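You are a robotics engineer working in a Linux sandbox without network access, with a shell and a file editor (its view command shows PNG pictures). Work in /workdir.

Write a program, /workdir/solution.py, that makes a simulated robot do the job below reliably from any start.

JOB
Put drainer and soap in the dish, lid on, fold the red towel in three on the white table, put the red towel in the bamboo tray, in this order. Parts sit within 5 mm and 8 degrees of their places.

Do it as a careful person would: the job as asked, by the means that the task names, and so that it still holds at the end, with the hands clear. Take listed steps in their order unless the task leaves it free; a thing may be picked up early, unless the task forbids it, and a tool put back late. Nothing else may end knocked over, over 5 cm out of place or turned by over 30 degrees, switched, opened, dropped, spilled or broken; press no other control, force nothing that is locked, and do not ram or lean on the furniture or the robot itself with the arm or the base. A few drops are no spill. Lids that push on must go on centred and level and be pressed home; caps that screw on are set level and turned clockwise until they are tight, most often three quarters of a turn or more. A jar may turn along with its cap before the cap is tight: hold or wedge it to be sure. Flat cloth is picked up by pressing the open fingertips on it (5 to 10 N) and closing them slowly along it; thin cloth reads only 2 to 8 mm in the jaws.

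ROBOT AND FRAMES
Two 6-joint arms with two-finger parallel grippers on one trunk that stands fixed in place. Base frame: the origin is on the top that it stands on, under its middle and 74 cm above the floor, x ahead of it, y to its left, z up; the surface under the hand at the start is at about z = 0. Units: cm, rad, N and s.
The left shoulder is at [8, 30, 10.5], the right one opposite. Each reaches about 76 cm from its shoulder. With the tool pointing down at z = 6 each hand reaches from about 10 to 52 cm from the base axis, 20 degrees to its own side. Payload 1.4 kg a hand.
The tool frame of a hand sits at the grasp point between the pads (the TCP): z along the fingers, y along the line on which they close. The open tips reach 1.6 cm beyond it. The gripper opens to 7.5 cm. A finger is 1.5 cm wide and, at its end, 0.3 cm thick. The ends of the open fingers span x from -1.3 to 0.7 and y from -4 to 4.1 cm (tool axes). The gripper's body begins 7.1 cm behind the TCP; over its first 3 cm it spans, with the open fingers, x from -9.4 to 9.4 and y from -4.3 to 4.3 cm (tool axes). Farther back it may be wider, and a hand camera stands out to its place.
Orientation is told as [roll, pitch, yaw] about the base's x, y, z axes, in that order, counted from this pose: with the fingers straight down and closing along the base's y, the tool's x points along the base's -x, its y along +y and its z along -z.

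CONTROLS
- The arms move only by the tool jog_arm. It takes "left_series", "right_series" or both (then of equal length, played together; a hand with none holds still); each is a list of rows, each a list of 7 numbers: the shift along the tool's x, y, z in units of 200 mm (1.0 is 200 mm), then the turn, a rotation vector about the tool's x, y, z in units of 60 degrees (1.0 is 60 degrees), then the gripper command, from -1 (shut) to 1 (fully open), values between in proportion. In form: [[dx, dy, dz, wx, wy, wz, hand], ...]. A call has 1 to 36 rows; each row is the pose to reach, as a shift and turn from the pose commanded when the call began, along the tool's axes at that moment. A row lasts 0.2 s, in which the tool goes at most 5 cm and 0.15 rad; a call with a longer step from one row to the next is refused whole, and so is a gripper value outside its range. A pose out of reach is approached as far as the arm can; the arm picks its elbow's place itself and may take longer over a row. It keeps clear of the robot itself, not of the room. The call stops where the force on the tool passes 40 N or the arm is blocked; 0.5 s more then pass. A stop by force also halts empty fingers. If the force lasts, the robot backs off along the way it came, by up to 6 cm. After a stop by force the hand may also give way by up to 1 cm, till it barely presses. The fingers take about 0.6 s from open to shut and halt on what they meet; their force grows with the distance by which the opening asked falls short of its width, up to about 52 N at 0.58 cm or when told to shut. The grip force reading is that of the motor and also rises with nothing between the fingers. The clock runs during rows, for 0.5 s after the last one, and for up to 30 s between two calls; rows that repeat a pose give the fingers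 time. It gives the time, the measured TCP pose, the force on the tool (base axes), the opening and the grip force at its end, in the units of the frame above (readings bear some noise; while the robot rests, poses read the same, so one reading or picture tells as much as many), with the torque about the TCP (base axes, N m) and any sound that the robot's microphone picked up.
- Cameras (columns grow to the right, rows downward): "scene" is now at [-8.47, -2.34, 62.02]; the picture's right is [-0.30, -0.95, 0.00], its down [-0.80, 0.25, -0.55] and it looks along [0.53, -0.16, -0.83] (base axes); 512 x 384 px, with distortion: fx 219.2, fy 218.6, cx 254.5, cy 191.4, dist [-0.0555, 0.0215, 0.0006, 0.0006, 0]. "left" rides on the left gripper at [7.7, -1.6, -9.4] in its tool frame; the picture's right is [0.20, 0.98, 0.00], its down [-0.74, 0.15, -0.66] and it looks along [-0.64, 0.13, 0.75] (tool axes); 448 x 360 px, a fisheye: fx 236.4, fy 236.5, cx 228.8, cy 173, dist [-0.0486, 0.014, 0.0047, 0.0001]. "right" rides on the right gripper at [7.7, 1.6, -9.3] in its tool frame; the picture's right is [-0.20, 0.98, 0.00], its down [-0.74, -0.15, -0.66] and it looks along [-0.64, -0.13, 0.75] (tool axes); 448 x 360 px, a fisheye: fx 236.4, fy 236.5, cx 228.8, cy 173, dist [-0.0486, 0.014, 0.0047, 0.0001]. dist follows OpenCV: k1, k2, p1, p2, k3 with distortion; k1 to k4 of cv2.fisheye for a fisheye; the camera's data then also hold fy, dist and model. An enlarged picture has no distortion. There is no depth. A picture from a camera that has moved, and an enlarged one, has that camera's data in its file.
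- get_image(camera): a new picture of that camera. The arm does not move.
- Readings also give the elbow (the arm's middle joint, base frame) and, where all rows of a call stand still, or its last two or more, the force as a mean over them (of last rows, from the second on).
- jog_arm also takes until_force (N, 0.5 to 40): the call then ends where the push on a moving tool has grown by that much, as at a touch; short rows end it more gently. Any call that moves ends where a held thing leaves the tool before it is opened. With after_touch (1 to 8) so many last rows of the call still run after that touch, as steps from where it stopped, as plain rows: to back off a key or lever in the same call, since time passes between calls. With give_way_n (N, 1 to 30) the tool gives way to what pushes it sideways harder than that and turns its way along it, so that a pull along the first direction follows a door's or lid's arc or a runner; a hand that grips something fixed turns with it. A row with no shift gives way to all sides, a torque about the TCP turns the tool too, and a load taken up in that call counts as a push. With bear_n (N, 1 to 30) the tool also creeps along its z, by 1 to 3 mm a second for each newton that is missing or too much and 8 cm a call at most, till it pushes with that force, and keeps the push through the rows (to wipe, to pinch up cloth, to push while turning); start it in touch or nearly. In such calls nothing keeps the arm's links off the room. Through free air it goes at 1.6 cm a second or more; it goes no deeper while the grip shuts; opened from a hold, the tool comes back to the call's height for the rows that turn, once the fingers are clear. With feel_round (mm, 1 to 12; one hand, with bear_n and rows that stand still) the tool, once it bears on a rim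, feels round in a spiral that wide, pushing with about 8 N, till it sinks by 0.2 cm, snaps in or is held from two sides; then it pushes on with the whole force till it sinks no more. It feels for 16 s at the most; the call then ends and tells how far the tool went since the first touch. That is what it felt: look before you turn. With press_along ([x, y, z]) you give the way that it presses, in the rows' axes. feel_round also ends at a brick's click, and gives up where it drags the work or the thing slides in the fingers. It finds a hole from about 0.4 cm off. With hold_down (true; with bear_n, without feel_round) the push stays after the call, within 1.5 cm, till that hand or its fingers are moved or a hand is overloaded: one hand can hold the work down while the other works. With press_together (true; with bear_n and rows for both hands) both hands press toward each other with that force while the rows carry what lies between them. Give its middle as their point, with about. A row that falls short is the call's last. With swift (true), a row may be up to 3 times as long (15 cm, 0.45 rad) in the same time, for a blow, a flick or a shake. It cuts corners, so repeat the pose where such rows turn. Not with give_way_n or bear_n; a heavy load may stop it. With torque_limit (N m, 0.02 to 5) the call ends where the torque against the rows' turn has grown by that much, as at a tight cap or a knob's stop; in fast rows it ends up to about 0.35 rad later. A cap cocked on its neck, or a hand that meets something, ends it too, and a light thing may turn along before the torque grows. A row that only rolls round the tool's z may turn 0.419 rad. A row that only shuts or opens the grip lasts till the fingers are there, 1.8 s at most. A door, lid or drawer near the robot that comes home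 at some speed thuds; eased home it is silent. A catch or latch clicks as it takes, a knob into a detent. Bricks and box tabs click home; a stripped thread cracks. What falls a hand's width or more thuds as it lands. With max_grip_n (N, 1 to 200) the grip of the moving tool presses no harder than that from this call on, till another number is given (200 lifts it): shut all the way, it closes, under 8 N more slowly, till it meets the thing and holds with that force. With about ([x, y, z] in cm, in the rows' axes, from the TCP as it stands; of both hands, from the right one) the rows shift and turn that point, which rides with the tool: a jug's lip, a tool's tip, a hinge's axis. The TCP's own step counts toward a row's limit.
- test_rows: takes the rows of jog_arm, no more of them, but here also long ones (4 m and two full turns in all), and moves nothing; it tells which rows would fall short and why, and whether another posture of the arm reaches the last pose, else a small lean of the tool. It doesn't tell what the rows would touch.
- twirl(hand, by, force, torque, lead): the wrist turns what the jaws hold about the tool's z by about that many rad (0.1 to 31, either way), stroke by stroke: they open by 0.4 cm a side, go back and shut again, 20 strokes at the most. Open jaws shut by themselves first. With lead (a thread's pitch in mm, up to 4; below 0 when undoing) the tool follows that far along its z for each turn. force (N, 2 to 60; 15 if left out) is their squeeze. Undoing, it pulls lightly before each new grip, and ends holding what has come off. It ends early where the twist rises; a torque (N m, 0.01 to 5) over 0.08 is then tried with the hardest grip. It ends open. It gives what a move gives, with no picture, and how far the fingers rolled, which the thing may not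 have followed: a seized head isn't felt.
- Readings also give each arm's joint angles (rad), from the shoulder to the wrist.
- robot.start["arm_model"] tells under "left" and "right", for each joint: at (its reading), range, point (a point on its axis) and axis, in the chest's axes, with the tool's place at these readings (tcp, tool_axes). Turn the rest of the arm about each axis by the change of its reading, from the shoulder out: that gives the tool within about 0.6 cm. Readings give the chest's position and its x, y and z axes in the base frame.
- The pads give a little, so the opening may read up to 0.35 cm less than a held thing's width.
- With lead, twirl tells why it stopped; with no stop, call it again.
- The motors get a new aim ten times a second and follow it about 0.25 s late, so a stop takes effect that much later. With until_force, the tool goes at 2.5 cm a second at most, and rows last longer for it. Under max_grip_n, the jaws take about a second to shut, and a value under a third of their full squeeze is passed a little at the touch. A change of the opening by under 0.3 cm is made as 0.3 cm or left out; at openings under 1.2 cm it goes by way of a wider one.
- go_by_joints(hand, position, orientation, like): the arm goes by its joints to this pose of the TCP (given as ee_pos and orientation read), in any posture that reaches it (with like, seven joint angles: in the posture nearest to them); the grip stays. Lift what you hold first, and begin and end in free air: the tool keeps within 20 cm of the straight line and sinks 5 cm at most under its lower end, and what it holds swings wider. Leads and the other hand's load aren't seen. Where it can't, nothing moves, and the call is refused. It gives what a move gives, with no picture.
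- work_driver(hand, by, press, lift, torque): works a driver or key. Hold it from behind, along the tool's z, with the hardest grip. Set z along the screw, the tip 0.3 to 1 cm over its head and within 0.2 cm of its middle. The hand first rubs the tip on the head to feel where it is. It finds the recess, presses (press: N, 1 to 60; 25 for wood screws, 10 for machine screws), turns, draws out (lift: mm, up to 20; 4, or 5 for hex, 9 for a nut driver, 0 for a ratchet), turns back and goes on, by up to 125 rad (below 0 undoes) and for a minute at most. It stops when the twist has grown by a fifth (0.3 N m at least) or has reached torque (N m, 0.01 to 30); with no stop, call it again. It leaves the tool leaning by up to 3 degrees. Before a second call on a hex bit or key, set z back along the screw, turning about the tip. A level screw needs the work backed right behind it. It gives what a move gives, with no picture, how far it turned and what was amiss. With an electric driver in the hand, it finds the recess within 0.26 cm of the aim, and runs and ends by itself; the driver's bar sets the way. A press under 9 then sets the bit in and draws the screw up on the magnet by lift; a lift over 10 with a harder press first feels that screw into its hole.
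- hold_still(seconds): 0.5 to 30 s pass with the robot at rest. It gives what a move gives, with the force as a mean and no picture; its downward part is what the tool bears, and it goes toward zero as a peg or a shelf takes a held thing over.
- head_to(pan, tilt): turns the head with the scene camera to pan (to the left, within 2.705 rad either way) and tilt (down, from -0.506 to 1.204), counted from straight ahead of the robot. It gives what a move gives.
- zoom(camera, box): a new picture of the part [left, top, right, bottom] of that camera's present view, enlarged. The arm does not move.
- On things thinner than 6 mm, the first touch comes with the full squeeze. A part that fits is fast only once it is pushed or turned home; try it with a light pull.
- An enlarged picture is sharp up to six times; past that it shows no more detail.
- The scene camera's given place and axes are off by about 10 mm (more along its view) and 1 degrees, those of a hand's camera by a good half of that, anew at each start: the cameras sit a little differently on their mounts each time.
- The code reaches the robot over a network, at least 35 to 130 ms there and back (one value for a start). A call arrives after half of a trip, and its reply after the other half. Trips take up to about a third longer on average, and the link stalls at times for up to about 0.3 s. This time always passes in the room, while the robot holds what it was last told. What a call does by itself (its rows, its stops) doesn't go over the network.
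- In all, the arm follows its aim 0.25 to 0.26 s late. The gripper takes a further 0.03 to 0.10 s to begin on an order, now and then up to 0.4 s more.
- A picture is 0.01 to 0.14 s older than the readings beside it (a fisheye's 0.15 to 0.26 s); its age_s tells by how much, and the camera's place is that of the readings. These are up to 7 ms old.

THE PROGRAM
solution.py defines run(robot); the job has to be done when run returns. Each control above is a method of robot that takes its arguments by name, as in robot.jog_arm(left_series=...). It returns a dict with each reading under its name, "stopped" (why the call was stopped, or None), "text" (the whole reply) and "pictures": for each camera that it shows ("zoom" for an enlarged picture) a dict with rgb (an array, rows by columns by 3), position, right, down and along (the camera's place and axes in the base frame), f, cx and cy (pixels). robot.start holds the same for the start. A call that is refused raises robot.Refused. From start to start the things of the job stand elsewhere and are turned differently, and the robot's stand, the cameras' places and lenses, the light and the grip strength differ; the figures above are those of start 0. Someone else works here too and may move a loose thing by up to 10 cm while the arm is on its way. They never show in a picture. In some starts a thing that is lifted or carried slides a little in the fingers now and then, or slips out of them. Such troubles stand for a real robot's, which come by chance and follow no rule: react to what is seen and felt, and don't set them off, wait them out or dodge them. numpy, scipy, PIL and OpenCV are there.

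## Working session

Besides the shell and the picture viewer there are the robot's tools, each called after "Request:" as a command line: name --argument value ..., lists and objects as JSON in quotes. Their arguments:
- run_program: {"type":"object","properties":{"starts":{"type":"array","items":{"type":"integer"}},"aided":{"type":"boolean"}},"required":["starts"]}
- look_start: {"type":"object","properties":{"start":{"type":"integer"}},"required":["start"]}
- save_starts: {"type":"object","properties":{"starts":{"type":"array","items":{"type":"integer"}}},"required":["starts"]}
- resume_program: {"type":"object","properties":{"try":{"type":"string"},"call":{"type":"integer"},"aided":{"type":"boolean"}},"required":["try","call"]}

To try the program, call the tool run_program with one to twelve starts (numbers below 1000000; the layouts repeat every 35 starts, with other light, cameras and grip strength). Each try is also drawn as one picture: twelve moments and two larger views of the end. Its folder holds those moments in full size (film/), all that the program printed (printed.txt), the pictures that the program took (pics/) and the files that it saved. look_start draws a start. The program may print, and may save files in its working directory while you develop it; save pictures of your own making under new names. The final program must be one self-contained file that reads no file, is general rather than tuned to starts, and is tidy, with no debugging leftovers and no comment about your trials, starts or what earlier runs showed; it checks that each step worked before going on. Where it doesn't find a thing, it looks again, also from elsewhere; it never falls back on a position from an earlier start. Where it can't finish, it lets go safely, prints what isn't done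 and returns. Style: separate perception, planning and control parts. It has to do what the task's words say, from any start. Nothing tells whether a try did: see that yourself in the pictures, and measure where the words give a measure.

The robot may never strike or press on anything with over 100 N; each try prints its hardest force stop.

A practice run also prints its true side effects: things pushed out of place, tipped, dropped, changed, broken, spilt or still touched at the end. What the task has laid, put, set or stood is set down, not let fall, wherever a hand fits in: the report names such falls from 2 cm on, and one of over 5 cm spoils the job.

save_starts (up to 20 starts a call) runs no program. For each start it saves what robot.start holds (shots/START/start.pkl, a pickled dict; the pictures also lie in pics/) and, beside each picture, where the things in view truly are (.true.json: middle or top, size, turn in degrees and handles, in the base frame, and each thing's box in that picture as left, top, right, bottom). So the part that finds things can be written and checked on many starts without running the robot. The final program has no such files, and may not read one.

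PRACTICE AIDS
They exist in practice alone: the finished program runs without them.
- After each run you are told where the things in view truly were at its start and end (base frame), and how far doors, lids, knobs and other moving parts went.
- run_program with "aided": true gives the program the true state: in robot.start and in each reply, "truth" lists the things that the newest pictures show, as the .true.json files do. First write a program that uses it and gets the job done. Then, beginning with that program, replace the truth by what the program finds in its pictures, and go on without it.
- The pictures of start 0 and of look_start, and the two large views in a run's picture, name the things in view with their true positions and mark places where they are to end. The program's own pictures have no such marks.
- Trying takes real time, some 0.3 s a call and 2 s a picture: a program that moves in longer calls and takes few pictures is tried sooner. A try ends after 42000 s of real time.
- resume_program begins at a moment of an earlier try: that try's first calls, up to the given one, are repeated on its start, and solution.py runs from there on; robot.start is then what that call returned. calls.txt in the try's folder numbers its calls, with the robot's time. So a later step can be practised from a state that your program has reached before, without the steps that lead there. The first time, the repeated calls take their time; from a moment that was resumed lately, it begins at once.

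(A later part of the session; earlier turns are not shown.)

```bash
cd /workdir/dev && cat src/54_plan_towel.py
```

```text
# ======================================================================================================================
# Planning: handling the towel
# ======================================================================================================================
# The hands work abreast along the heading of a site. A stroke is a list of legs, each played without a stop, and a leg
# is a list of marks (ahead, height) for the fingertips.

@dataclass(frozen=True)
class Nip:
    """A way of pinching an edge of the cloth, `inset` from its corner, which may stand up by as much as `rise`.

    The outer finger leans down and lands `beyond` the edge; the hand moves inward by `slide`, presses and shuts. The
    jaws then read at least `thickness`.
    """
    opening: float = 4.8
    beyond: float = 1.0
    lean: float = 0.09
    inset: float = 0.0
    rise: float = 0.0
    slide: float = 0.0
    press: float = 10.0
    thickness: float = 0.15

    @property
    def depth(self):
        return self.opening / 2 * np.cos(self.lean) - self.beyond

    @property
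    def height(self):
        return self.opening / 2 * np.sin(self.lean)


AT_CORNER = Nip(beyond=1.1, inset=2.0, rise=4.0)
AT_EDGE = Nip(inset=1.6)
AT_STACK = Nip(opening=7.0, beyond=1.3, lean=0.2, slide=2.5, press=5.0, thickness=0.75)
SPREAD_HALF, FOLD_HALF = WIDTH / 2 - AT_CORNER.inset + 1.1, WIDTH / 2 - AT_EDGE.inset - 0.2
CARRY_HALF = -11.5
LIFTED, CLOTH_HOVER = 4.0, 6.5

SPREAD = [[(-6, 38)], [(3, 47.5)], [(-2, 42.5), (-13, 36.5), (-26, 23), (-23, 5)]]
TOUCH_DOWN = [[(-2, 46.5)], [(1.5, 43), (9.5, 38.5), (15, 36)]]
FIRST_LAYER = [[(14.3, 30.4)]]
ZIGZAG = [[(10.3, 28.7), (-3.7, 14.7)], [(2.0, 13.9), (6.3, 12.0), (9.5, 8.8), (11.8, 3.1)]]
FOLD = TOUCH_DOWN + FIRST_LAYER + ZIGZAG
LAY_IN = [[(-7, 20)], [(-7, 13), (-2.5, 9), (2, 5.6), (3.5, 4)]]
TUG = [[(-8, 38)], [(4, 51)], [(-1, 45), (-26, 15), (-27, 5)]]
SPREAD_ENDS = [SPREAD[1][0], *SPREAD[2][-2:]]

FLIPS, TILTS = np.array([-np.pi / 2, np.pi / 2]), np.arange(-0.7, 0.71, 0.1)
SITES = every(range(10, 62, 2), range(-30, 42, 2), np.radians(range(-70, 71, 10)))
RANKS = [0, 3, 10, 30, 60]  # which of the sites, sorted by cost, are worked out in full
SWINGS = every(np.arange(-2.04, 2.1, 0.12), np.arange(-0.9, 0.91, 0.15), np.arange(-0.8, 0.81, 0.2))
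SWUNG = turn_about(2, SWINGS[:, 2]) @ turn_about(0, SWINGS[:, 1]) @ turn_about(1, SWINGS[:, 0])
FEW_SWINGS = np.all(np.abs(wrap(SWINGS, np.array([0.36, 0.3, 0.4]))) < 0.01, 1) & (np.abs(SWINGS[:, 1:]).max(1) < 0.7)
# The cost of swinging the tool about the held edge, about the line of travel and about the vertical.
LOOSE, HANGING = np.array([0.01, 0.1, 0.1]), np.array([0.01, 0.6, 0.3])
LANDING, REACHING = np.array([3.0, 5.0, 5.0]), np.array([0.6, 5.0, 5.0])


@dataclass
class Pinch:
    """Where a hand takes the cloth, and the tool's orientation: as it is there, and as it is to be in a site's axes."""
    corner: Corner
    spot: np.ndarray
    outward: float
    rot: np.ndarray
    grip: np.ndarray
    nip: Nip
    cost: float


@dataclass
class Hold:
    """Cloth in the hands: each tool's orientation in a site's axes, and how far to the site's left the left hand is.

    The rest tells how freely the tools may swing on the way and at its end, and how far they may twist the held edge.
    """
    grips: dict
    half: float
    hanging: np.ndarray
    landing: np.ndarray
    most_twist: float = np.inf

    def turned_round(self):
        """The same hold, told for a site that heads the other way."""
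        grips = {hand: turn_about(2, np.pi) @ grip for hand, grip in self.grips.items()}
        return replace(self, grips=grips, half=-self.half)


def rigid_things(scene, without=(), kind=Obstacles):
    return kind(replace(scene, cloth=np.zeros((0, 3))), without)


def pinch_costs(hand, spots, outward, nip, obstacles):
    """For places and the headings of the outer finger: the tool's possible orientations, and how awkward each is."""
    flips, tilts = every(FLIPS, TILTS).T
    rots = (turn_about(2, outward) @ turn_about(1, nip.lean))[..., None, :, :] @ tool_axes(flips, tilts)
    tcps = tcp_for(at_height(spots, nip.height)[..., None, :], rots)
    gaps = obstacles.clearance(hand, (tcps, rots), nip.opening)
    if nip.slide:
        slid = tcps + at_height(-nip.slide * direction(outward), 0.0)[..., None, :]
        gaps = np.minimum(gaps, obstacles.clearance(hand, (slid, rots), nip.opening, room=0.03))
    allowed = (gaps > 0.8) & (pose_room(hand, tcps + 2.5 * UP, rots) > 0.03)
    cost = 0.5 * np.abs(tilts) + 2 * tilts ** 2 + 0.25 * hinge(4 - gaps) + 0.6 * hinge(2.5 - gaps)
    cost += 3 * hinge(0.25 - pose_room(hand, tcps, rots))
    for farther in (1.0, 2.2):
        cost += 0.3 * falls_short(hand, (tcps, rots), farther, 2.0)
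    return rots, np.where(allowed, cost, np.inf)


def strain(hand, sites, marks, half, grips, stiffness):
    """For each site, how far the tool has to swing from its grip to get to these marks."""
    rots = turn_about(2, sites[:, 2])[:, None] @ SWUNG[FEW_SWINGS] @ grips[..., None, :, :]
    total = 0.0
    for ahead, height in marks:
        tips = at_height(at_site(sites, ahead, SIDE[hand] * half), height)
        room = pose_room(hand, tcp_for(tips[:, None], rots), rots)
        total += (SWINGS[FEW_SWINGS] ** 2 @ stiffness + 2 * hinge(0.25 - room) + 20 * (room < 0.08)).min(1)
        total += sum(0.15 * hinge(19 - distance(tips, arm_base(either))) for either in HANDS)
    return total


def steer(hand, start, tips, yaws, hold, obstacles, others):
    """Poses along a path of the fingertips that keep the arm in reach and clear, and that turn smoothly; or None."""
    layers, last, total = [], inverse(hand, *start)[None], np.zeros(1)
    last_turn = Rotation.from_matrix(start[1]).as_quat()[None]
    stiffness, allowed = [hold.hanging] * (len(tips) - 1) + [hold.landing], np.hypot(*SWINGS[:, 1:].T) < hold.most_twist
    for tip, yaw, weights, other in zip(tips, yaws, stiffness, others):
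        options, cost = turn_about(2, yaw) @ SWUNG[allowed] @ hold.grips[hand], SWINGS[allowed] ** 2 @ weights
        joints = inverse(hand, tcp_for(tip, options), options)
        keep = np.flatnonzero(joint_room(joints) > 0.08)
        keep = keep[np.argsort(cost[keep])[:500]]
        centres, radii = spheres = arm_spheres(hand, joints[keep])
        gaps = [own_gap(spheres) - 1.5, sphere_gap(spheres, other) - 2.5, (centres[:, 9:-6, 2] - radii[9:-6]).min(-1),
                obstacles.gap(centres[:, 9:-6], radii[9:-6])]
        cost[keep] += 0.04 * hinge(3 - gaps[-1])
        keep = keep[np.min(gaps, 0) > 1.0]
        if not len(keep):
            return None
        turn = Rotation.from_matrix(options[keep]).as_quat()
        through = total + (2 * np.arccos(np.clip(np.abs(turn @ last_turn.T), 0, 1))) ** 2
        through[np.abs(joints[keep, None] - last).max(-1) > 1.3] = np.inf
        total, last, last_turn = through.min(1) + cost[keep], joints[keep], turn
        layers.append((options[keep], through.argmin(1)))
    pick, chosen = total.argmin(), []
    for options, came_from in reversed(layers):
        chosen.append(options[pick])
        pick = came_from[pick]
    return [(tcp_for(tip, rot), rot) for tip, rot in zip(tips, reversed(chosen))] if np.isfinite(total.min()) else None


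def plan_stroke(hold, poses, yaw, site, stroke, obstacles):
    """For each leg of a stroke, the paths of the hands, which start at these poses and with this heading; or None."""
    tips = np.array([tip_of(poses[hand]) for hand in hold.grips])
    last = np.array([*tips.mean(0)[:2], yaw, np.sign(hold.half) * distance(tips[0], tips[-1]) / 2, tips[:, 2].max()])
    legs = []
    for marks in stroke:
        stations = [last] + [np.array([*at_site(site, ahead, 0), site[2], hold.half, z]) for ahead, z in marks]
        change = stations[1] - last
        if change[4] > 12:
            stations.insert(1, last + change * [0.3, 0.3, 0.4, 0.4, max(0.42, 13 / change[4])])
        steps = np.linalg.norm(np.diff(stations, axis=0) * [1, 1, 14, 1, 1], axis=1)
        legs.append(resample(stations, (steps / 4).astype(int) + 1))
        last = stations[-1]
    stations, paths = np.concatenate(legs), {}
    for hand in hold.grips:
        other = other_hand(hand)
        if other in paths:
            others = [arm_spheres(other, inverse(other, *pose)) for pose in paths[other]]
        else:
            joints = OUT_OF_THE_WAY if other in hold.grips else inverse(other, *poses[other])
            others = [arm_spheres(other, joints)] * len(stations)
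        tips = at_height(at_site(stations, 0, SIDE[hand] * stations[:, 3]), stations[:, 4])
        paths[hand] = steer(hand, poses[hand], tips, stations[:, 2], hold, obstacles, others)
        if paths[hand] is None:
            return None
    ends = np.cumsum([0] + [len(leg) for leg in legs])
    return [{hand: path[first:last] for hand, path in paths.items()} for first, last in zip(ends, ends[1:])]


def floor_room(scene, sites, near, far, only=None):
    """For each site, the free table round a towel that lies from `near` to `far`; or only its gap to one thing."""
    ahead, across = every(np.linspace(near, far, 4), np.linspace(-WIDTH / 2, WIDTH / 2, 6)).T
    points = at_site(sites[:, None], ahead, across)
    obstacles = rigid_things(scene, [shape for shape in scene.poses if only and shape is not only])
    room = obstacles.gap(at_height(points, -20.0), np.zeros(len(ahead)))
    return room if only else np.minimum(room, np.minimum(body_gap(points), table_margin(scene.table, points)).min(-1))


def reach_guess(sites, marks):
    """A quick measure of how far sites are out of both arms' easy reach."""
    reaches = np.array([distance(at_site(sites, ahead, SIDE[hand] * FOLD_HALF), arm_base(hand))
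                        for hand in HANDS for ahead in marks])
    return 0.1 * hinge(reaches - 48).max(0) + hinge(reaches - 60).max(0) + 0.3 * hinge(19 - reaches).max(0)


def spread_sites(scene):
    """Sites for spreading the towel with its far edge there, the best first."""
    cost = reach_guess(SITES, (0, -24)) + 0.3 * SITES[:, 2] ** 2 + (distance(SITES, (48, 0)) / 30) ** 2
    sites, cost = SITES[cost < 4], cost[cost < 4]
    room = floor_room(scene, sites, -12, 3)
    cost += 0.2 * hinge(3 - room) + 0.6 * hinge(1 - room) + 0.1 * hinge(-floor_room(scene, sites, -30, -12))
    room = floor_room(scene, sites, -32, -12, DISH)
    cost += 0.3 * hinge(1.5 - room) + hinge(-1 - room) + 0.15 * hinge(1 - floor_room(scene, sites, 3, 8, DISH))
    sites, cost = sites[np.argsort(cost)[:250]], np.sort(cost)[:250]
    for hand in HANDS:
        for ahead in (-3, 0, 3):
            spots = at_site(sites, ahead - AT_EDGE.depth, SIDE[hand] * FOLD_HALF)
            cost += np.minimum(pinch_costs(hand, spots, sites[:, 2], AT_EDGE, rigid_things(scene))[1].min(-1), 5) / 3
        cost += strain(hand, sites, SPREAD_ENDS, SPREAD_HALF, tool_axes(0.0), LOOSE)
    note('spread site', sites[cost.argmin()], cost.min())
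    return sites[np.argsort(cost)]


def fold_sites(scene, grips, near):
    """Sites for folding the towel with its lowest edge there, the best first."""
    cost = reach_guess(SITES, (13, -3)) + 0.3 * SITES[:, 2] ** 2 + (distance(SITES, near) / 30) ** 2
    cost += 5 * hinge(np.abs(wrap(SITES[:, 2] - heading(SITES[:, :2] + (8, 0)))) - 1.0)
    sites, cost = SITES[cost < 4], cost[cost < 4]
    room = floor_room(scene, sites, -2, 18)
    cost += 0.25 * hinge(3 - room) + hinge(1 - room) + 0.2 * hinge(-floor_room(scene, sites, -6, -2))
    sites, cost = sites[np.argsort(cost)[:1800:3]], np.sort(cost)[:1800:3]
    cost += np.minimum(cost_after_fold(scene, sites, 1.5), 12) / 2
    sites, cost = sites[np.argsort(cost)[:250]], np.sort(cost)[:250]
    for hand, grip in grips.items():
        cost += strain(hand, sites, [TOUCH_DOWN[0][0], (17, 35), (-5, 13)], FOLD_HALF, grip, HANGING)
        cost += strain(hand, sites, [(10, 2.6), (14, 2.6)], FOLD_HALF, grip, LANDING) / 2
    note('fold site', sites[cost.argmin()], cost.min())
    return sites[np.argsort(cost)]


def hover_pose(hand, pinch, height):
    joints = reaching(hand, (tcp_for(at_height(pinch.spot, height), pinch.rot), pinch.rot), 0.5)
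    if joints is None:
        raise Failed(f"the {hand} hand cannot reach the towel")
    return forward(hand, joints)


def slid_under(hand, pinch, touching):
    """The pose in which the outer finger, which touches the table, has slid inward."""
    goal = hover_pose(hand, replace(pinch, spot=pinch.spot - pinch.nip.slide * direction(pinch.outward)), 0.0)
    now, then = (fingertips(pose, pinch.nip.opening)[:, 2].min() for pose in (touching, goal))
    return raised(goal, now - then)


def withdrawal(hand, pose, yaw, onward, obstacles):
    """A hand's way out of the cloth.

    It goes onward while the fingers open, the lower one keeping its height, then back and up, as steeply as it takes to
    keep clear of things.
    """
    def way_back(rise):
        return [within_reach(hand, (position + step + by * unit(rise * UP - rot[:, 2]), rot)) for by in (2.4, 4.8, 7)]

    def room(way):
        return np.minimum(obstacles.clearance(hand, map(np.array, zip(*way)), 0.0, room=0.0), 2.0).sum()

    position, rot = pose
    step = onward * rot[:, 1] * np.sign(rot[:2, 1] @ direction(yaw))
    step[2] = hinge(-step[2])
    opening = [within_reach(hand, (position + share * step, rot)) for share in (0.1, 0.45, 0.8, 1, 1, 1)]
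    return opening + max(map(way_back, (0.3, 0.8, 2.0, 20.0)), key=room)


def ranked_pinches(hand, corner, side, nip, obstacles, askew=np.zeros(1), later=lambda grips: 0.0):
    """Ways to take an edge at its left (side 1) or right (-1) end, seen from within, or between (0); the best first.

    The fingers may be turned toward the corner by the angles `askew`; `later` tells the cost of going on with a grip.
    """
    outward = corner.inward + np.pi - side * np.pi / 4
    spot = at_site(np.append(corner.tip, outward), -nip.depth, -side * nip.inset)
    rots, costs = pinch_costs(hand, spot, outward + side * askew, nip, obstacles)
    grips = turn_about(2, np.pi * (side == -SIDE[hand])) @ turn_about(1, -nip.lean) @ turn_about(2, -outward) @ rots
    rots, grips, costs = rots.reshape(-1, 3, 3), grips.reshape(-1, 3, 3), (costs + 1.5 * askew[:, None] ** 2).ravel()
    costs += later(grips)
    return [Pinch(corner, spot, outward, rots[k], grips[k], nip, costs[k])
            for k in np.argsort(costs)[:70] if np.isfinite(costs[k])]


def best_pair(lefts, rights):
    """The best pinches of both hands with which the arms keep clear of each other, or None."""
    if not lefts or not rights:
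        return None
    left, right = (arm_spheres(hand, [inverse(hand, *hover_pose(hand, pinch, 2.0)) for pinch in pinches], OPEN)
                   for hand, pinches in zip(HANDS, (lefts, rights)))
    gaps = sphere_gap((left[0][:, None], left[1]), right)
    costs = np.add.outer(*([pinch.cost for pinch in pinches] for pinches in (lefts, rights))) + 0.8 * hinge(4.5 - gaps)
    first, second = np.unravel_index(np.where(gaps > 2.5, costs, np.inf).argmin(), gaps.shape)
    return dict(left=lefts[first], right=rights[second]) if gaps.max() > 2.5 else None


@dataclass
class Move:
    """The hands, abreast of heading `yaw`, take the towel by these pinches and lay it down at a site by a stroke."""
    pinches: dict
    yaw: float
    hold: Hold
    site: np.ndarray
    stroke: list


def first_workable(scene, pinches, yaw, hold, sites, stroke):
    """Yields the move to the first of these sites that the arms can get to, if there is one."""
    poses = {hand: hover_pose(hand, pinches[hand], LIFTED) if hand in pinches else forward(hand, PARKED)
             for hand in HANDS}
    for site in sites:
        if plan_stroke(hold, poses, yaw, site, stroke, rigid_things(scene)):
            yield Move(pinches, yaw, hold, site, stroke)
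            return


def grips_of(pinches):
    return {hand: pinch.grip for hand, pinch in pinches.items()}


def corner_pinches(hand, corner, side, site, obstacles):
    """Ways to take a corner from which the hand can go on to spread the towel at this site."""
    def later(grips):
        return strain(hand, site[None], SPREAD_ENDS, SPREAD_HALF, grips, LOOSE)

    return ranked_pinches(hand, corner, side, AT_CORNER, obstacles, np.radians([-15, 0, 15, 30, 45]), later)


def abreast(pinches):
    return site_between(*(pinches[hand].spot for hand in HANDS))[2]


def plan_spreads(edges, scene, slack=np.inf):
    """Yields moves that lift the towel by both ends of one of these edges and lay it down with its other end flat.

    Each hand draws the edge out by `slack` at the most.
    """
    def awkwardness(pair):
        return sum(pinch.cost for pinch in pair.values()) + 2 * abs(abreast(pair) - sites[0, 2] - 0.2)

    sites, obstacles = spread_sites(scene)[RANKS], rigid_things(scene, kind=OpenTrayObstacles)
    for first, second in edges[:3]:
        pairs = [best_pair(*(corner_pinches(hand, *end, sites[0], obstacles) for hand, end in zip(HANDS, ends)))
                 for ends in itertools.permutations([(first, -1), (second, 1)])]
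        for pinches in sorted(filter(None, pairs), key=awkwardness):
            half = min(distance(*(pinch.spot for pinch in pinches.values())) / 2 + slack, SPREAD_HALF)
            hold = Hold(grips_of(pinches), half, LOOSE, LOOSE)
            yield from first_workable(scene, pinches, abreast(pinches), hold, sites, SPREAD)


def plan_tugs(corners, scene):
    """Yields moves that lift the towel by one of these corners and draw it out, so that it comes to lie anew."""
    sites, obstacles = spread_sites(scene)[RANKS[::2]], rigid_things(scene, kind=OpenTrayObstacles)
    options = [(hand, pinch) for corner in corners for hand in HANDS for side in (-1, 1)
               for pinch in corner_pinches(hand, corner, side, sites[0], obstacles)[:1]]
    for hand, pinch in sorted(options, key=lambda option: option[1].cost - 3 * option[1].corner.quality)[:4]:
        hold = Hold({hand: pinch.grip}, 0.0, LOOSE, LOOSE)
        yield from first_workable(scene, {hand: pinch}, sites[0, 2], hold, sites, TUG)


def plan_folds(towel, scene):
    """Yields moves that lift the towel by a short edge that lies open and lay it down in three layers."""
    for right, left in towel.open_edges():
        edge = site_between(left.tip, right.tip)
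        corners = replace(left, inward=edge[2] - 0.75 * np.pi), replace(right, inward=edge[2] + 0.75 * np.pi)
        options = [ranked_pinches(hand, corner, SIDE[hand], AT_EDGE, rigid_things(scene))
                   for hand, corner in zip(HANDS, corners)]
        pinches = abs(edge[2]) < 1.5 and best_pair(*options)
        if pinches:
            hold = Hold(grips_of(pinches), FOLD_HALF, HANGING, LANDING)
            sites = fold_sites(scene, hold.grips, at_site(edge, -22, 0))[RANKS]
            yield from first_workable(scene, pinches, edge[2], hold, sites, FOLD)
```

```bash
cd /workdir/dev && cat src/56_plan_tray.py src/45_towel.py
```

```text
# ======================================================================================================================
# Planning: the tray
# ======================================================================================================================
# Only two hands keep the folded towel flat, and one of them can't reach the tray where it stands. So the tray is slid
# to a berth, which is a site that heads across it toward the robot, and is slid back with the towel in it.

STACK_HALF = np.array([9.0, 15.5])
BERTH_HALF = TRAY.half[::-1]
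SQUARE = np.array([point for point in square_grid((0, 0), 1, 0.25).reshape(-1, 2)
                   if np.abs(point).max() == 1 or not np.any(point % 0.5)])
SLIDING_COST = 1.5
RIM_OPENING, RIM_HOLD = 3.2, 1.55
RIM = np.array([(x, side * RIM_HALF[1], 0.0) for side in (-1, 1) for x in np.linspace(-14, 14, 9)] +
               [(side * RIM_HALF[0], y, np.pi / 2) for side in (-1, 1) for y in np.linspace(-8, 8, 5)])


def tray_room(scene, sites):
    """For each berth, the tray's gap to the robot and other rigid things; it may jut out over the table's edge."""
    points = at_site(sites[:, None], *(SQUARE * BERTH_HALF).T)
    things = rigid_things(scene, (TRAY,)).gap(at_height(points, -20.0), np.zeros(len(SQUARE)))
    return np.minimum(things, np.minimum(body_gap(points) - 1.5, table_margin(scene.table, points) + 6).min(-1))


def stack_gap(stacks, sites):
    """For each site of the folded towel and each berth, the gap between towel and tray."""
    offsets = at_site(stacks[:, None, None], *(SQUARE * STACK_HALF).T) - sites[:, None, :2]
    along = direction(sites[:, None, 2])
    beyond = np.abs(np.stack([(offsets * along).sum(-1), (offsets * normal(along)).sum(-1)], -1)) - BERTH_HALF
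    return (np.linalg.norm(hinge(beyond), axis=-1) + np.minimum(beyond.max(-1), 0)).min(-1)


def berth_of(tray):
    return np.append(tray[0][:2], yaw_of(tray) + np.pi / 2)


def way_to(scene, sites):
    """The shift and turn that take the tray to a berth, or to each of an array of them."""
    change = sites - berth_of(scene.poses[TRAY])
    return at_height(change, wrap(change[..., 2], np.pi))


def berths(scene, most):
    """At most so many berths that both hands can reach, and what it costs to slide the tray there."""
    now = berth_of(scene.poses[TRAY])
    changes = every(range(-54, 55, 3), range(-54, 55, 3), np.radians(range(-84, 85, 12)))
    sites, cost = now + changes, distance(changes, (0, 0)) / 30 + np.abs(changes[:, 2]) + SLIDING_COST * changes.any(1)
    to_robot = heading(sites) + np.pi
    sites[:, 2] = to_robot + wrap(sites[:, 2] - to_robot, np.pi)
    reach = np.max([distance(at_site(sites, LAY_IN[0][0][0], SIDE[hand] * CARRY_HALF), arm_base(hand))
                    for hand in HANDS], 0)
    near = (reach < np.where(cost > 0, 71, 74)) & (reach > 50 * (cost > 0))
    sites, cost, reach = sites[near], cost[near], reach[near]
    room = np.where(cost > 0, tray_room(scene, sites), 5.0)
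    room_halfway = tray_room(scene, sites - way_to(scene, sites) / 2)
    cost += 0.08 * hinge(reach - 62) + 0.3 * hinge(3.5 - room) + 0.2 * hinge(-room_halfway)
    sites, cost = sites[room > 1.5], cost[room > 1.5]
    ranks = np.unique((np.linspace(0, 1, most, endpoint=False) ** 1.5 * len(cost)).astype(int))[:len(cost)]
    return sites[np.argsort(cost)[ranks]], np.sort(cost)[ranks]


def stow_costs(scene, stacks, spare, half=CARRY_HALF):
    """The berths, and for each site of the folded towel and each of them how awkward it is to stow it that way."""
    sites, cost = berths(scene, 500 if len(stacks) > 2 else 4000)
    gap = stack_gap(stacks, sites) - spare - 1.2 * (cost >= SLIDING_COST)
    gap_halfway = stack_gap(stacks, sites - way_to(scene, sites) / 2)
    cost = cost + 0.2 * hinge(2.5 - gap) + 1.5 * hinge(1 - gap) + 0.3 * hinge(-gap_halfway)
    for hand in HANDS:
        spots = at_site(stacks, STACK_HALF[0] - AT_STACK.depth, SIDE[hand] * half)
        take = pinch_costs(hand, spots, stacks[:, 2], AT_STACK, rigid_things(scene, (TRAY,)))[1]
        lay = np.stack([laying_strain(hand, sites, half, grip) for grip in tool_axes(FLIPS)], -1)
        cost += (take.reshape(len(stacks), 1, len(FLIPS), -1).min(-1) + lay).min(-1)
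    return sites, cost


def cost_after_fold(scene, sites, spare):
    """For each site of the towel's lowest edge, how awkward it is to stow the towel once it is folded there."""
    stacks = np.column_stack([at_site(sites, STACK_HALF[0] - 0.5, 0), sites[:, 2] + np.pi])
    return stow_costs(scene, stacks, spare)[1].min(1)


def laying_strain(hand, sites, half, grips):
    return (strain(hand, sites, [LAY_IN[0][0], LAY_IN[1][0]], half, grips, HANGING) +
            strain(hand, sites, LAY_IN[1][-1:], half, grips, REACHING))


def tray_path(scene, berth, stack=None):
    """Berths along a free way from where the tray is to this one, or None."""
    now, change, shares = berth_of(scene.poses[TRAY]), way_to(scene, berth), np.linspace(0, 1, 13)[:, None]
    for wanted, bulge, lag in itertools.product((2.0, 1.0), (0, 2, -2, 4, -4, 8, -8, 12, -12), (0, 0.3, -0.3)):
        detour = np.append(bulge * direction(heading(change) + np.pi / 2), lag)
        path = now + shares * change + np.sin(np.pi * shares) * detour
        room = np.minimum(tray_room(scene, path), np.inf if stack is None else stack_gap(stack[None], path)[0] + 0.5)
        if room.min() >= min(room[0], room[-1], wanted) - 0.3:
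            return path
    return None


def plan_slide(scene, path):
    """The hand, its grip on the rim and the tray's poses as far along the path as that grip takes it; or None."""
    spots, yaws, tilts = (np.array(column) for column in zip(*itertools.product(RIM, (0, np.pi), TILTS)))
    rots = tool_axes(spots[:, 2] + yaws, tilts)
    tcps, obstacles = tcp_for(at_height(spots, RIM_HOLD), rots), rigid_things(scene, (TRAY,))
    poses = [standing(site, yaw_of(scene.poses[TRAY]) + site[2] - path[0, 2]) for site in path]
    cloth = distance(placed(at_height(spots, 0.0), poses[0])[:, None], scene.cloth).min(1, initial=10.0)
    options = []
    for hand in HANDS:
        cost = 2 * tilts ** 2 + 0.05 * distance(spots, (0, 0)) + 0.3 * hinge(4 - cloth)
        cost[obstacles.clearance(hand, compose(raised(poses[0], HOVER), (tcps, rots)), OPEN, 0.02) < 1] = np.inf
        worst = np.zeros(len(cost))
        for count, pose in enumerate(poses, 1):
            tools = compose(pose, (tcps, rots))
            tight = 4 * hinge(0.3 - pose_room(hand, *tools)) + 1.5 * falls_short(hand, tools, 1.5, 1.0)
            worst = np.maximum(worst, np.where(obstacles.clearance(hand, tools, RIM_OPENING) > 1.5, tight, np.inf))
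            best, rest = (cost + worst).argmin(), len(poses) - count
            total = cost[best] + worst[best] + 2 * (rest > 0) + 0.3 * rest
            if count > 4 and np.isfinite(total):
                options.append((total, hand, (tcps[best], rots[best]), poses[:count]))
    return min(options, key=lambda option: option[0])[1:] if options else None


def slide_to(scene, berth, stack=None):
    path = tray_path(scene, berth, stack)
    return None if path is None else plan_slide(scene, path)


def plan_clearing(scene):
    """A slide that takes the tray away from where the towel is best spread; None if there is little to gain."""
    others = {shape: pose for shape, pose in scene.poses.items() if shape is not TRAY}
    site = spread_sites(replace(scene, poses=others))[0]
    changes = every(range(-20, 21, 2), range(-20, 21, 2), np.radians(range(-24, 25, 12)))
    sites, now = berth_of(scene.poses[TRAY]) + changes, len(changes) // 2
    gap = stack_gap(np.array([[*at_site(site, ahead, 0), site[2]] for ahead in (-5, -19)]), sites).min(0)
    room = tray_room(scene, sites)
    cost = distance(changes, (0, 0)) / 10 + 1.5 * np.abs(changes[:, 2]) + hinge(8 - gap)
    cost += 2 * hinge(min(room[now], 4) - room)
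    best = np.argsort(cost)[:60:6]
    return first_found(slide_to(scene, site) for site in sites[best[cost[best] < cost[now] - 3]])


def plan_stow(stack, scene):
    """Lifts the folded towel by the long edge that its site heads to and lays it in the tray.

    The stack's fourth number is its width. Gives the move and, if the tray has to come to its site first, the slide.
    """
    plan = first_found(stow_by(stack, scene, CARRY_HALF + change) for change in (0.0, -1.5, 1.5, 3.0))
    if plan is None:
        raise Failed("the hands cannot bring towel and tray together")
    return plan


def stow_by(stack, scene, half):
    """The same with the left hand so far to the left of the stack's middle and the other opposite; or None."""
    sites, costs = stow_costs(scene, stack[None, :3], 0.0, half)
    spots = {hand: Corner(at_site(stack, stack[3] / 2, SIDE[hand] * half), stack[2] + np.pi, juts=False)
             for hand in HANDS}
    for index in np.argsort(costs[0])[:20]:
        site, slide = sites[index], None
        if costs[0, index] > 12:
            break
        if np.abs(way_to(scene, site)).max() > 1e-6:
            slide = slide_to(scene, site, stack[:3])
            if not slide:
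                continue
        then = replace(scene, poses={**scene.poses, TRAY: standing(site, site[2] + np.pi / 2)})
        pinches = best_pair(*(ranked_pinches(hand, spots[hand], 0, AT_STACK, rigid_things(scene, (TRAY,)),
                                             later=partial(laying_strain, hand, site[None], half)) for hand in HANDS))
        if not pinches:
            continue
        hold = Hold(grips_of(pinches), half, HANGING, REACHING, most_twist=0.65)
        for move in first_workable(then, pinches, stack[2], hold, [site], LAY_IN):
            note('stow', half, costs[0, index], site, [np.arccos(-p.rot[2, 2]) for p in pinches.values()])
            return move, slide
    return None


# ======================================================================================================================
# Perception: the towel
# ======================================================================================================================

CLOTH = 0.3
WIDTH, LENGTH = 30.0, 45.3


def cloth_map(view, grid, height):
    """For points of a level plane: 1 where the picture shows the towel, -1 where something bright, else 0."""
    red = colour_mask(view.rgb, "red")
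    brightness = view.rgb.max(-1)
    limit = np.where(ndimage.maximum_filter(view.hidden | np.zeros_like(red), 41), 0.3, 0.15)
    unknown = ndimage.binary_dilation(~red & (brightness < limit * np.percentile(brightness, 90)), iterations=1)
    signs = np.where(red, 1.0, np.where(unknown, 0.0, -1.0)).astype(np.float32)
    points = at_height(grid, height)
    return sample(signs, view.project(points)) * view.sees(points).astype(np.float32)


def find_corner(view, guess, inward, height=CLOTH, reach=3.0):
    """The towel's corner near a guess: its tip, the heading that halves it and how well a wedge fits there (0 to 1)."""
    radius = 3.2

    def best_wedge(centre, reach, step, middles, spreads):
        grid, offsets = square_grid(centre, reach + radius, step), square_grid((0, 0), radius, step)
        signs, out = cloth_map(view, grid, height), np.linalg.norm(offsets, axis=-1)
        fits = []
        for middle, spread in itertools.product(middles, spreads):
            beyond = np.abs(wrap(heading(offsets) - middle)) - spread
            band = (out < radius) & (out * np.sin(np.minimum(np.abs(beyond), np.pi / 2)) < 0.9)
            inside, outside = band & (beyond < 0), band & (beyond > 0)
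            wedge = (inside / inside.sum() - outside / outside.sum()).astype(np.float32) / 2
            _, score, _, (column, row) = cv2.minMaxLoc(cv2.matchTemplate(signs, wedge, cv2.TM_CCORR))
            fits.append((grid[row + len(offsets) // 2, column + len(offsets) // 2], middle, score))
        return max(fits, key=lambda fit: fit[2])

    tip, middle, _ = best_wedge(guess, reach, 0.2, inward + np.radians(np.arange(-36, 37, 9)), np.radians([38, 45]))
    return best_wedge(tip, 0.6, 0.1, middle + np.radians([-6, -3, 0, 3, 6]), np.radians([36, 41, 45, 50]))


def distance_from(places, point):
    """How far a point is from the line between two places, or from one; without any, a towel's length."""
    return distance(np.linspace(places[0], places[-1], 9), point).min() if places else LENGTH


@dataclass
class Corner:
    """A point of the towel's outline. `inward` halves its angle; `quality` is 1 for a flat, square corner.

    One that does not jut out is a point of an edge that stands in for a corner.
    """
    tip: np.ndarray
    inward: float
    quality: float = 1.0
    index: int = 0
    juts: bool = True


class Towel:
    """The lying towel as one picture shows it: its outline (anticlockwise, in even steps) and its corners."""

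    STEP, GRAIN = 0.5, 0.25

    def __init__(self, view, near, height=CLOTH):
        grid = square_grid(near, 40, self.GRAIN)
        red = ndimage.binary_fill_holes(ndimage.binary_closing(cloth_map(view, grid, height) > 0, iterations=2))
        smooth = ndimage.binary_opening(red).astype(np.uint8)
        contours, _ = cv2.findContours(smooth, cv2.RETR_EXTERNAL, cv2.CHAIN_APPROX_NONE)
        contour = max(contours, key=cv2.contourArea, default=None)
        self.area = 0.0 if contour is None else cv2.contourArea(contour) * self.GRAIN ** 2
        if self.area < 60:
            raise Failed("the towel does not show")
        cells = ndimage.gaussian_filter1d(contour[::-1, 0].astype(float), 1.0, axis=0, mode="wrap")
        length = np.append(0, np.cumsum(np.linalg.norm(np.diff(cells, axis=0), axis=1))) * self.GRAIN
        cells = np.stack([np.interp(np.arange(0, length[-1], self.STEP), length, column) for column in cells.T], 1)
        self.outline = grid[0, 0] + cells * self.GRAIN
        inner = ndimage.binary_erosion(red, iterations=3)
        shade = np.log(sample(view.rgb[..., 0].copy(), view.project(at_height(grid, height))) + 0.03)
        slope = ndimage.gaussian_gradient_magnitude(shade, 1.0) / self.GRAIN
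        self.inside, self.creases = grid[inner], np.clip(slope[inner] / 0.3, 0, 1)
        self.corners = self.find_corners()

    def creased(self, points, reach):
        """How creased the cloth is within reach of these points, from 0 to 1."""
        near = distance(self.inside[:, None], np.reshape(points, (-1, 2))).min(1) < reach
        return self.creases[near].mean() if near.any() else 1.0

    def stretch(self, first, last):
        """The part of the outline that leads from one index to another."""
        return self.outline[(first + np.arange((last - first) % len(self.outline) + 1)) % len(self.outline)]

    def find_corners(self, span=8):
        ahead, behind = (unit(np.roll(self.outline, by, 0) - self.outline) for by in (-span, span))
        angle = (heading(behind) - heading(ahead)) % (2 * np.pi)
        corners = []
        for index in np.flatnonzero((angle == ndimage.minimum_filter1d(angle, 2 * span, mode="wrap")) & (angle < 2.5)):
            sides = self.stretch(index + 2, index + span), self.stretch(index - span, index - 2)[::-1]
            first, second = (heading(side[-1] - side[0]) for side in sides)
            spread, tip = (second - first) % (2 * np.pi), self.outline[index]
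            flaws = [(spread - np.pi / 2) / 0.7, (angle[index] - spread) / 0.6, self.creased(tip, 4.5) / 0.6]
            corners.append(Corner(tip, heading(ahead[index]) + angle[index] / 2, np.exp(-np.dot(flaws, flaws)), index))
        return corners

    def side_end(self, corner, way):
        """The other end of the straight side that leads from a corner anticlockwise (way 1) or clockwise (-1)."""
        points = self.outline[(corner.index + way * np.arange(1, len(self.outline) // 2)) % len(self.outline)]
        offsets = points - corner.tip
        count = np.append(np.tril(np.abs(normal(unit(offsets)) @ offsets.T)).max(1) > 1.8, True).argmax()
        ends = [other for other in self.corners if distance(points[count // 2:count], other.tip).min() < 0.1]
        last = max(count - 5, 0)
        on_edge = Corner(points[last], heading(offsets[last]) + way * 0.75 * np.pi, quality=0.0, juts=False)
        return max(ends, key=lambda end: distance(end.tip, corner.tip), default=on_edge)

    def straight_sides(self, dropped):
        """Both ends of the straight sides of flat corners that may be part of a short edge, the likeliest first.

        A corner that lies far from where the towel was let go hung by a long edge, one that lies near by a short one.
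        """
        rated = []
        for corner, way in itertools.product([corner for corner in self.corners if corner.quality > 0.75], (1, -1)):
            end = self.side_end(corner, way)
            length, away = distance(corner.tip, end.tip), distance_from(dropped, corner.tip)
            if 11 < length < WIDTH + 3:
                lengthwise = abs(away - distance_from(dropped, end.tip)) / length
                score = 3 * corner.quality + end.quality + length / WIDTH + 2 * (lengthwise - 0.4) * np.sign(13 - away)
                rated.append((score, *(corner, end)[::way]))
        return [pair for _, *pair in sorted(rated, key=lambda entry: -entry[0])]

    def likely_edges(self, corners):
        """Pairs of these corners that may be the two ends of a short edge, the likeliest first."""
        rated = []
        for first, second in itertools.permutations(corners, 2):
            edge, apart = self.stretch(first.index, second.index), distance(first.tip, second.tip)
            if 13 < apart < WIDTH + 3 and len(edge) < len(self.outline) / 2:
                score = first.quality + second.quality + max(first.quality, second.quality) + 2 * apart / WIDTH
                score -= 2 * self.creased(edge[::4], 3.0) + max(len(edge) * self.STEP - WIDTH - 3, 0) / 6
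                rated.append((score, first, second))
        return [pair for _, *pair in sorted(rated, key=lambda entry: -entry[0])]

    def open_edges(self):
        """The short edges that lie straight and flat with both their corners."""
        edges = []
        for first, second in self.likely_edges(self.corners):
            along = unit(second.tip - first.tip)
            bow = np.abs((self.stretch(first.index, second.index) - first.tip) @ normal(along)).max()
            skews = wrap(np.array([first.inward, second.inward]) - heading(along) - np.radians([45, 135]))
            square = np.abs(skews).max() < 0.35 and min(first.quality, second.quality) > 0.6
            if square and bow < 3.0 and distance(first.tip, second.tip) > WIDTH - 2.6:
                edges.append((first, second))
        return edges

    def box(self):
        """The least rectangle round the towel: its middle, the heading of its length, its length and its width."""
        middle, size, degrees = cv2.minAreaRect(self.outline.astype(np.float32))
        return np.array(middle), np.radians(degrees) + (size[0] < size[1]) * np.pi / 2, max(size), min(size)

    def is_stack(self, leeway=1.0):
        _, _, length, width = self.box()
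        flaws = (length - WIDTH - 1) / 3.5, (width - LENGTH / 3 - 2) / 3.5, (1 - self.area / (length * width)) / 0.17
        return np.abs(flaws).max() < leeway

    def outside(self, tray):
        """The share of the towel that lies outside the tray."""
        local = placed(at_height(self.inside, 0.0), inverted(tray))[:, :2]
        return np.any(np.abs(local) > TRAY.half, 1).mean()


def seen_twice(near, near_eye, far, far_eye, highest):
    """Where a point is that a near and a far camera place differently on the table, since it stands up from there."""
    near_slope, far_slope = ((place - eye[:2]) / eye[2] for place, eye in ((near, near_eye), (far, far_eye)))
    apart = near_slope - far_slope
    return near - near_slope * np.clip((near - far) @ apart / (apart @ apart + 0.16), 0, highest)


def cloth_profile(view, start, toward, distances):
    """At distances along a strip of the table, how much of it shows the towel: from -1 (none) to 1 (all)."""
    points = at_site(np.append(start, toward), *np.meshgrid(distances, np.arange(-2, 2.1, 0.25)))
    signs = cloth_map(view, points, 0.5)
    return signs.sum(0) / (np.abs(signs).sum(0) + 1)


def clear_of_ends(view, point, inward):
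    """The nearest point along the folded towel's edge that is not close to one of its ends."""
    along, shifts = inward + np.pi / 2, np.arange(-7, 7.1, 0.25)
    bare = cloth_profile(view, point + 5 * direction(inward), along, shifts) < -0.3
    cost = ndimage.uniform_filter1d(bare * 1.0, 25) + 0.03 * np.abs(shifts) + (np.abs(shifts) > 4)
    return point + shifts[cost.argmin()] * direction(along)


def find_edge(view, guess, inward):
    """The point of the towel's edge near a guess, and how clearly it shows (0 to 1)."""
    depths = np.arange(-4, 4.01, 0.1)
    rise = np.convolve(cloth_profile(view, guess, inward, depths), np.repeat([0.05, -0.05], 10), "valid")
    return guess + (depths[10 + rise.argmax()] - 0.05) * direction(inward), rise.max()


def left_lying(view, edge):
    """Whether a layer still lies at a point of the folded towel's edge from which the fingers have gathered it."""
    return cloth_profile(view, edge.tip, edge.inward, np.arange(0.3, 1.6, 0.1)).mean() > -0.2


def lower_edge(view, site, reach):
    """The site of the edge that trails on the table under the hanging towel, or None if it does not lie straight."""
    found = [find_corner(view, at_site(site, 0, side * WIDTH / 2), site[2] - side * np.pi / 4, reach=reach)
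             for side in SIDE.values()]
    (left, _, left_score), (right, _, right_score) = found
    note('lower edge', site, site_between(left, right), distance(left, right), left_score, right_score)
    straight = min(left_score, right_score) > 0.78 and abs(distance(left, right) - WIDTH + 0.5) < 2.2
    return site_between(left, right) if straight else None
```

```bash
cd /workdir/dev && cat src/30_control.py src/70_run.py src/10_head.py
```

```text
# ======================================================================================================================
# Control
# ======================================================================================================================

class Arms:
    """Moves the arms along paths of poses and keeps track of the pose and opening that each one was last told."""

    ROWS, ROW_SHIFT, ROW_TURN = 36, 4.9, 0.147
    SWING = np.array([0.7, 1, 1, 1, 1, 0.7])

    def __init__(self, robot):
        self.robot = robot
        self.reading = robot.start
        self.aim = {hand: self.pose(hand) for hand in HANDS}
        self.opening = {hand: OPEN if self.width(hand) > 1 else 0.0 for hand in HANDS}
        self.unsure = set()  # the hands whose command is known only from their readings

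    def pose(self, hand):
        turned = Rotation.from_euler("xyz", self.reading[f"{hand}_orientation"]).as_matrix()
        return np.array(self.reading[f"{hand}_ee_pos"], float), turned @ DOWN

    def joints(self, hand):
        return np.delete(self.reading[f"{hand}_joint angles"], 2)

    def width(self, hand):
        return self.reading[f"{hand}_width"]

    def squeezes(self, hand):
        """Whether the fingers press on something thicker than cloth."""
        return self.width(hand) > 1.0 and self.reading[f"{hand}_gripper_force"] > 1.5

    def call(self, control, **arguments):
        try:
            reply = getattr(self.robot, control)(**arguments)
        except self.robot.Refused as reason:
            raise Failed(f"the robot refused {control}: {reason}") from reason
        if "left_ee_pos" in reply:
            self.reading = reply
        return reply

    def steps(self, paths, shift, turn):
        """Cuts paths of equal length into rows that both hands can play together."""
        rows = {hand: [] for hand in paths}
        last = {hand: (*self.aim[hand], self.opening[hand]) for hand in paths}
        for points in zip(*paths.values()):
            goals = {hand: (np.asarray(p[0], float), p[1], p[2] if len(p) > 2 else last[hand][2])
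                     for hand, p in zip(paths, points)}
            count = max(max(np.linalg.norm(goal[0] - last[hand][0]) / shift,
                            np.linalg.norm(rotation_vector(last[hand][1].T @ goal[1])) / turn, 1)
                        for hand, goal in goals.items())
            count = int(np.ceil(count))
            for hand, goal in goals.items():
                rows[hand] += [(*blend(last[hand], goal, (k + 1) / count), goal[2]) for k in range(count)]
            last = goals
        return rows

    def eased(self, hand, rows):
        """The rows with a start and a stop that take one swing of the hanging towel, and so don't set it swinging."""
        rows = [(*self.aim[hand], rows[0][2])] + rows
        progress = np.cumsum(np.convolve(np.ones(len(rows) - 1), self.SWING / self.SWING.sum()))
        index = np.minimum(progress.astype(int), len(rows) - 2)
        return [(*blend(rows[k], rows[k + 1], share), rows[k + 1][2]) for k, share in zip(index, progress - index)]

    def follow(self, paths, shift=ROW_SHIFT, turn=ROW_TURN, ease=False, **options):
        """Plays paths of (position, rotation[, opening]); tells whether the hands got to their ends."""
        rows = self.steps(paths, shift, turn)
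        if ease:
            rows = {hand: self.eased(hand, series) for hand, series in rows.items()}
        for _ in range(8):
            done = self.jog({hand: series[:self.ROWS] for hand, series in rows.items()}, **options)
            rows = self.steps({hand: series[done:] for hand, series in rows.items()}, self.ROW_SHIFT, self.ROW_TURN)
            if not done or not any(rows.values()):
                return done > 0
        return False

    def jog(self, rows, **options):
        """Plays one call, which ends where a row falls short. Gives the number of rows played; 0 after a mishap."""
        before = {hand: self.joints(hand) for hand in rows}
        series = {f"{hand}_series": [self.encode(hand, *row) for row in rows[hand]] for hand in rows}
        reply = self.call("jog_arm", **series, **options)
        short = re.search(r"out of reach.*?row (\d+)", reply["text"])
        done = int(short[1]) if short else max(map(len, rows.values()))
        for hand, path in rows.items():
            self.aim[hand], self.opening[hand] = path[done - 1][:2], path[0 if reply["stopped"] else done - 1][2]
            if reply["stopped"] or f"{hand} hand out of reach" in reply["text"]:
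                self.resync(hand, [before[hand], self.joints(hand)])
        miss = max(np.linalg.norm(self.aim[hand][0] - path[done - 1][0]) for hand, path in rows.items())
        return 0 if reply["stopped"] or miss > 2.5 else done

    def encode(self, hand, position, rot, opening):
        start, axes = self.aim[hand]
        row = [*(axes.T @ (position - start) / 20), *(rotation_vector(axes.T @ rot) / (np.pi / 3)),
               np.clip(2 * opening / OPEN - 1, -1, 1)]
        return [float(value) for value in row]

    def resync(self, hand, way):
        """Works out the command from the readings: having come this way, each joint trails it by its friction."""
        lead = np.zeros(6)
        for step in np.diff(way, axis=0):
            lead = np.clip(lead + step, -DEAD_BAND, DEAD_BAND)
        self.aim[hand] = forward(hand, self.joints(hand) + lead)
        self.unsure.add(hand)

    def check_aim(self, hand):
        """A hand that rests in free air is where it was told to be."""
        if np.linalg.norm(self.aim[hand][0] - self.pose(hand)[0]) > 2.5:
            note('LAG', hand, self.aim[hand][0] - self.pose(hand)[0])
            self.resync(hand, [self.joints(hand)])

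    def go(self, goals, **options):
        return self.follow({hand: [goal] for hand, goal in goals.items()}, **options)

    def set_jaws(self, hands, opening, **options):
        return self.go({hand: (*self.aim[hand], opening) for hand in hands}, **options)

    def overshoot(self, hand, pose):
        """The command that brings the readings to this pose in spite of the joints' friction."""
        joints = reaching(hand, pose, 0.16)
        if joints is None:
            raise Failed(f"the {hand} hand cannot reach its aim")
        return (*forward(hand, joints + DEAD_BAND * np.clip((joints - self.joints(hand)) / 0.004, -1, 1)), *pose[2:])

    def leading(self, hand, path):
        """The commands that keep the readings on a path of poses in spite of the joints' friction."""
        commands, last = [], self.joints(hand)
        lead = np.nan_to_num(inverse(hand, *self.aim[hand]) - last)
        for joints in (inverse(hand, *pose) for pose in path):
            lead, last = np.clip(lead + DEAD_BAND * (joints - last) / 0.004, -DEAD_BAND, DEAD_BAND), joints
            commands.append(forward(hand, joints + lead))
        return commands

    def track(self, paths, **options):
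        """Like `follow`, with the readings, rather than the command, on the paths."""
        return self.follow({hand: self.leading(hand, path) for hand, path in paths.items()}, **options)

    def settle(self, goals, shift=2.0, **options):
        """A short, straight move that ends with the readings, rather than the command, at the goals."""
        return self.go({hand: self.overshoot(hand, goal) for hand, goal in goals.items()}, shift=shift, **options)

    def approach(self, hand, goal, trim, shift=1.0):
        """One of a series of short moves in free air. `trim` makes up for earlier misses; gives the next trim."""
        self.settle({hand: (goal[0] + trim, *goal[1:])}, shift)
        return np.clip(trim + 0.45 * (goal[0] - self.pose(hand)[0]), -0.5, 0.5)

    def insist(self, hand, goal):
        """Makes up for the joints' give under a steady load, by commanding them on by what they lag."""
        for _ in range(3):
            lag = np.clip(np.nan_to_num(inverse(hand, *goal) - self.joints(hand)), -0.09, 0.09)
            joints = within_limits(inverse(hand, *self.aim[hand]) + lag, 0.02)
            if np.all(np.abs(lag) < DEAD_BAND + 0.008) or joint_room(joints) < 0:
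                return
            if not self.go({hand: forward(hand, joints)}, shift=1.0, turn=0.04):
                return

    def coax(self, hand, goal, way):
        """Eases fingers that stick on the table on to their goal, which lies this way."""
        for _ in range(4):
            if (tip_of(goal) - tip_of(self.pose(hand)))[:2] @ way < 0.7:
                return
            note('coax', hand, (tip_of(goal) - tip_of(self.pose(hand)))[:2] @ way, self.reading[hand + '_wrist_force'])
            position, rot = self.aim[hand]
            self.go({hand: within_reach(hand, (position + at_height(0.4 * way, 0.15), rot))})


# ======================================================================================================================
# The job as a whole
# ======================================================================================================================

class Job:
    """Takes the steps in their order and tells what is left undone."""

    def __init__(self, robot):
        self.place = Workplace(robot)
        self.undone = []

    def attempt(self, step, what):
        try:
            step()
        except Failed as reason:
            self.undone.append(f"{what}: {reason}")
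            return False
        return True

    def run(self):
        if not self.attempt(self.place.begin, "the whole job"):
            return self.undone
        if self.attempt(self.assemble_dish, "the soap dish, and so the towel"):
            lid = self.place.scene.poses[LID]
            self.attempt(self.put_towel_away, "the towel")
            self.attempt(partial(self.check_lid, lid), "the soap dish")
        self.attempt(self.place.park, "drawing the hands back")
        return self.undone

    def assemble_dish(self):
        self.place.survey(THINGS)
        Assembly(self.place).run()
        note('PARTS', [truth_error(s) for s in Assembly.ORDER])

    def put_towel_away(self):
        sliding = Sliding(self.place)
        folding = Folding(self.place, sliding)
        for _ in range(2):
            try:
                folding.run()
            finally:
                self.attempt(sliding.put_back, "putting the tray back")
            if folding.stowed(folding.look()):
                return
        raise Failed("it does not stay folded in the tray")

    def check_lid(self, seated):
        """If the lid is not where it was put on, sees whether the dish went with it, and else puts it on again."""
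        scene, assembly = self.place.scene, Assembly(self.place)
        self.place.survey((LID,))
        if distance(scene.poses[LID][0], seated[0]) > 2.0:
            self.place.survey((LID, DISH))
            scene.poses.update({shape: scene.seat(shape) for shape in (DRAINER, SOAP)})
            if not assembly.still_seated(LID):
                assembly.run(seated=2)


def run(robot):
    undone = Job(robot).run()
    note('END', undone)
    print("Not done: " + "; ".join(undone) + "." if undone else "The job is done.")
"""Assemble the soap dish, fold the towel in three and lay it in the tray.

Lengths are in cm and angles in rad, in the robot's base frame. A pose is a pair (position, rotation matrix).
The file has five parts: geometry, control, perception, planning and the job itself.
"""
import itertools
import re
from contextlib import suppress
from dataclasses import dataclass, field, replace
from functools import partial

import cv2
import numpy as np
from scipy import ndimage
from scipy.optimize import least_squares
from scipy.spatial.transform import Rotation

HANDS = ("left", "right")
SIDE = {"left": 1.0, "right": -1.0}
UP = np.array([0.0, 0.0, 1.0])


class Failed(Exception):
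    """A step did not work out."""
```

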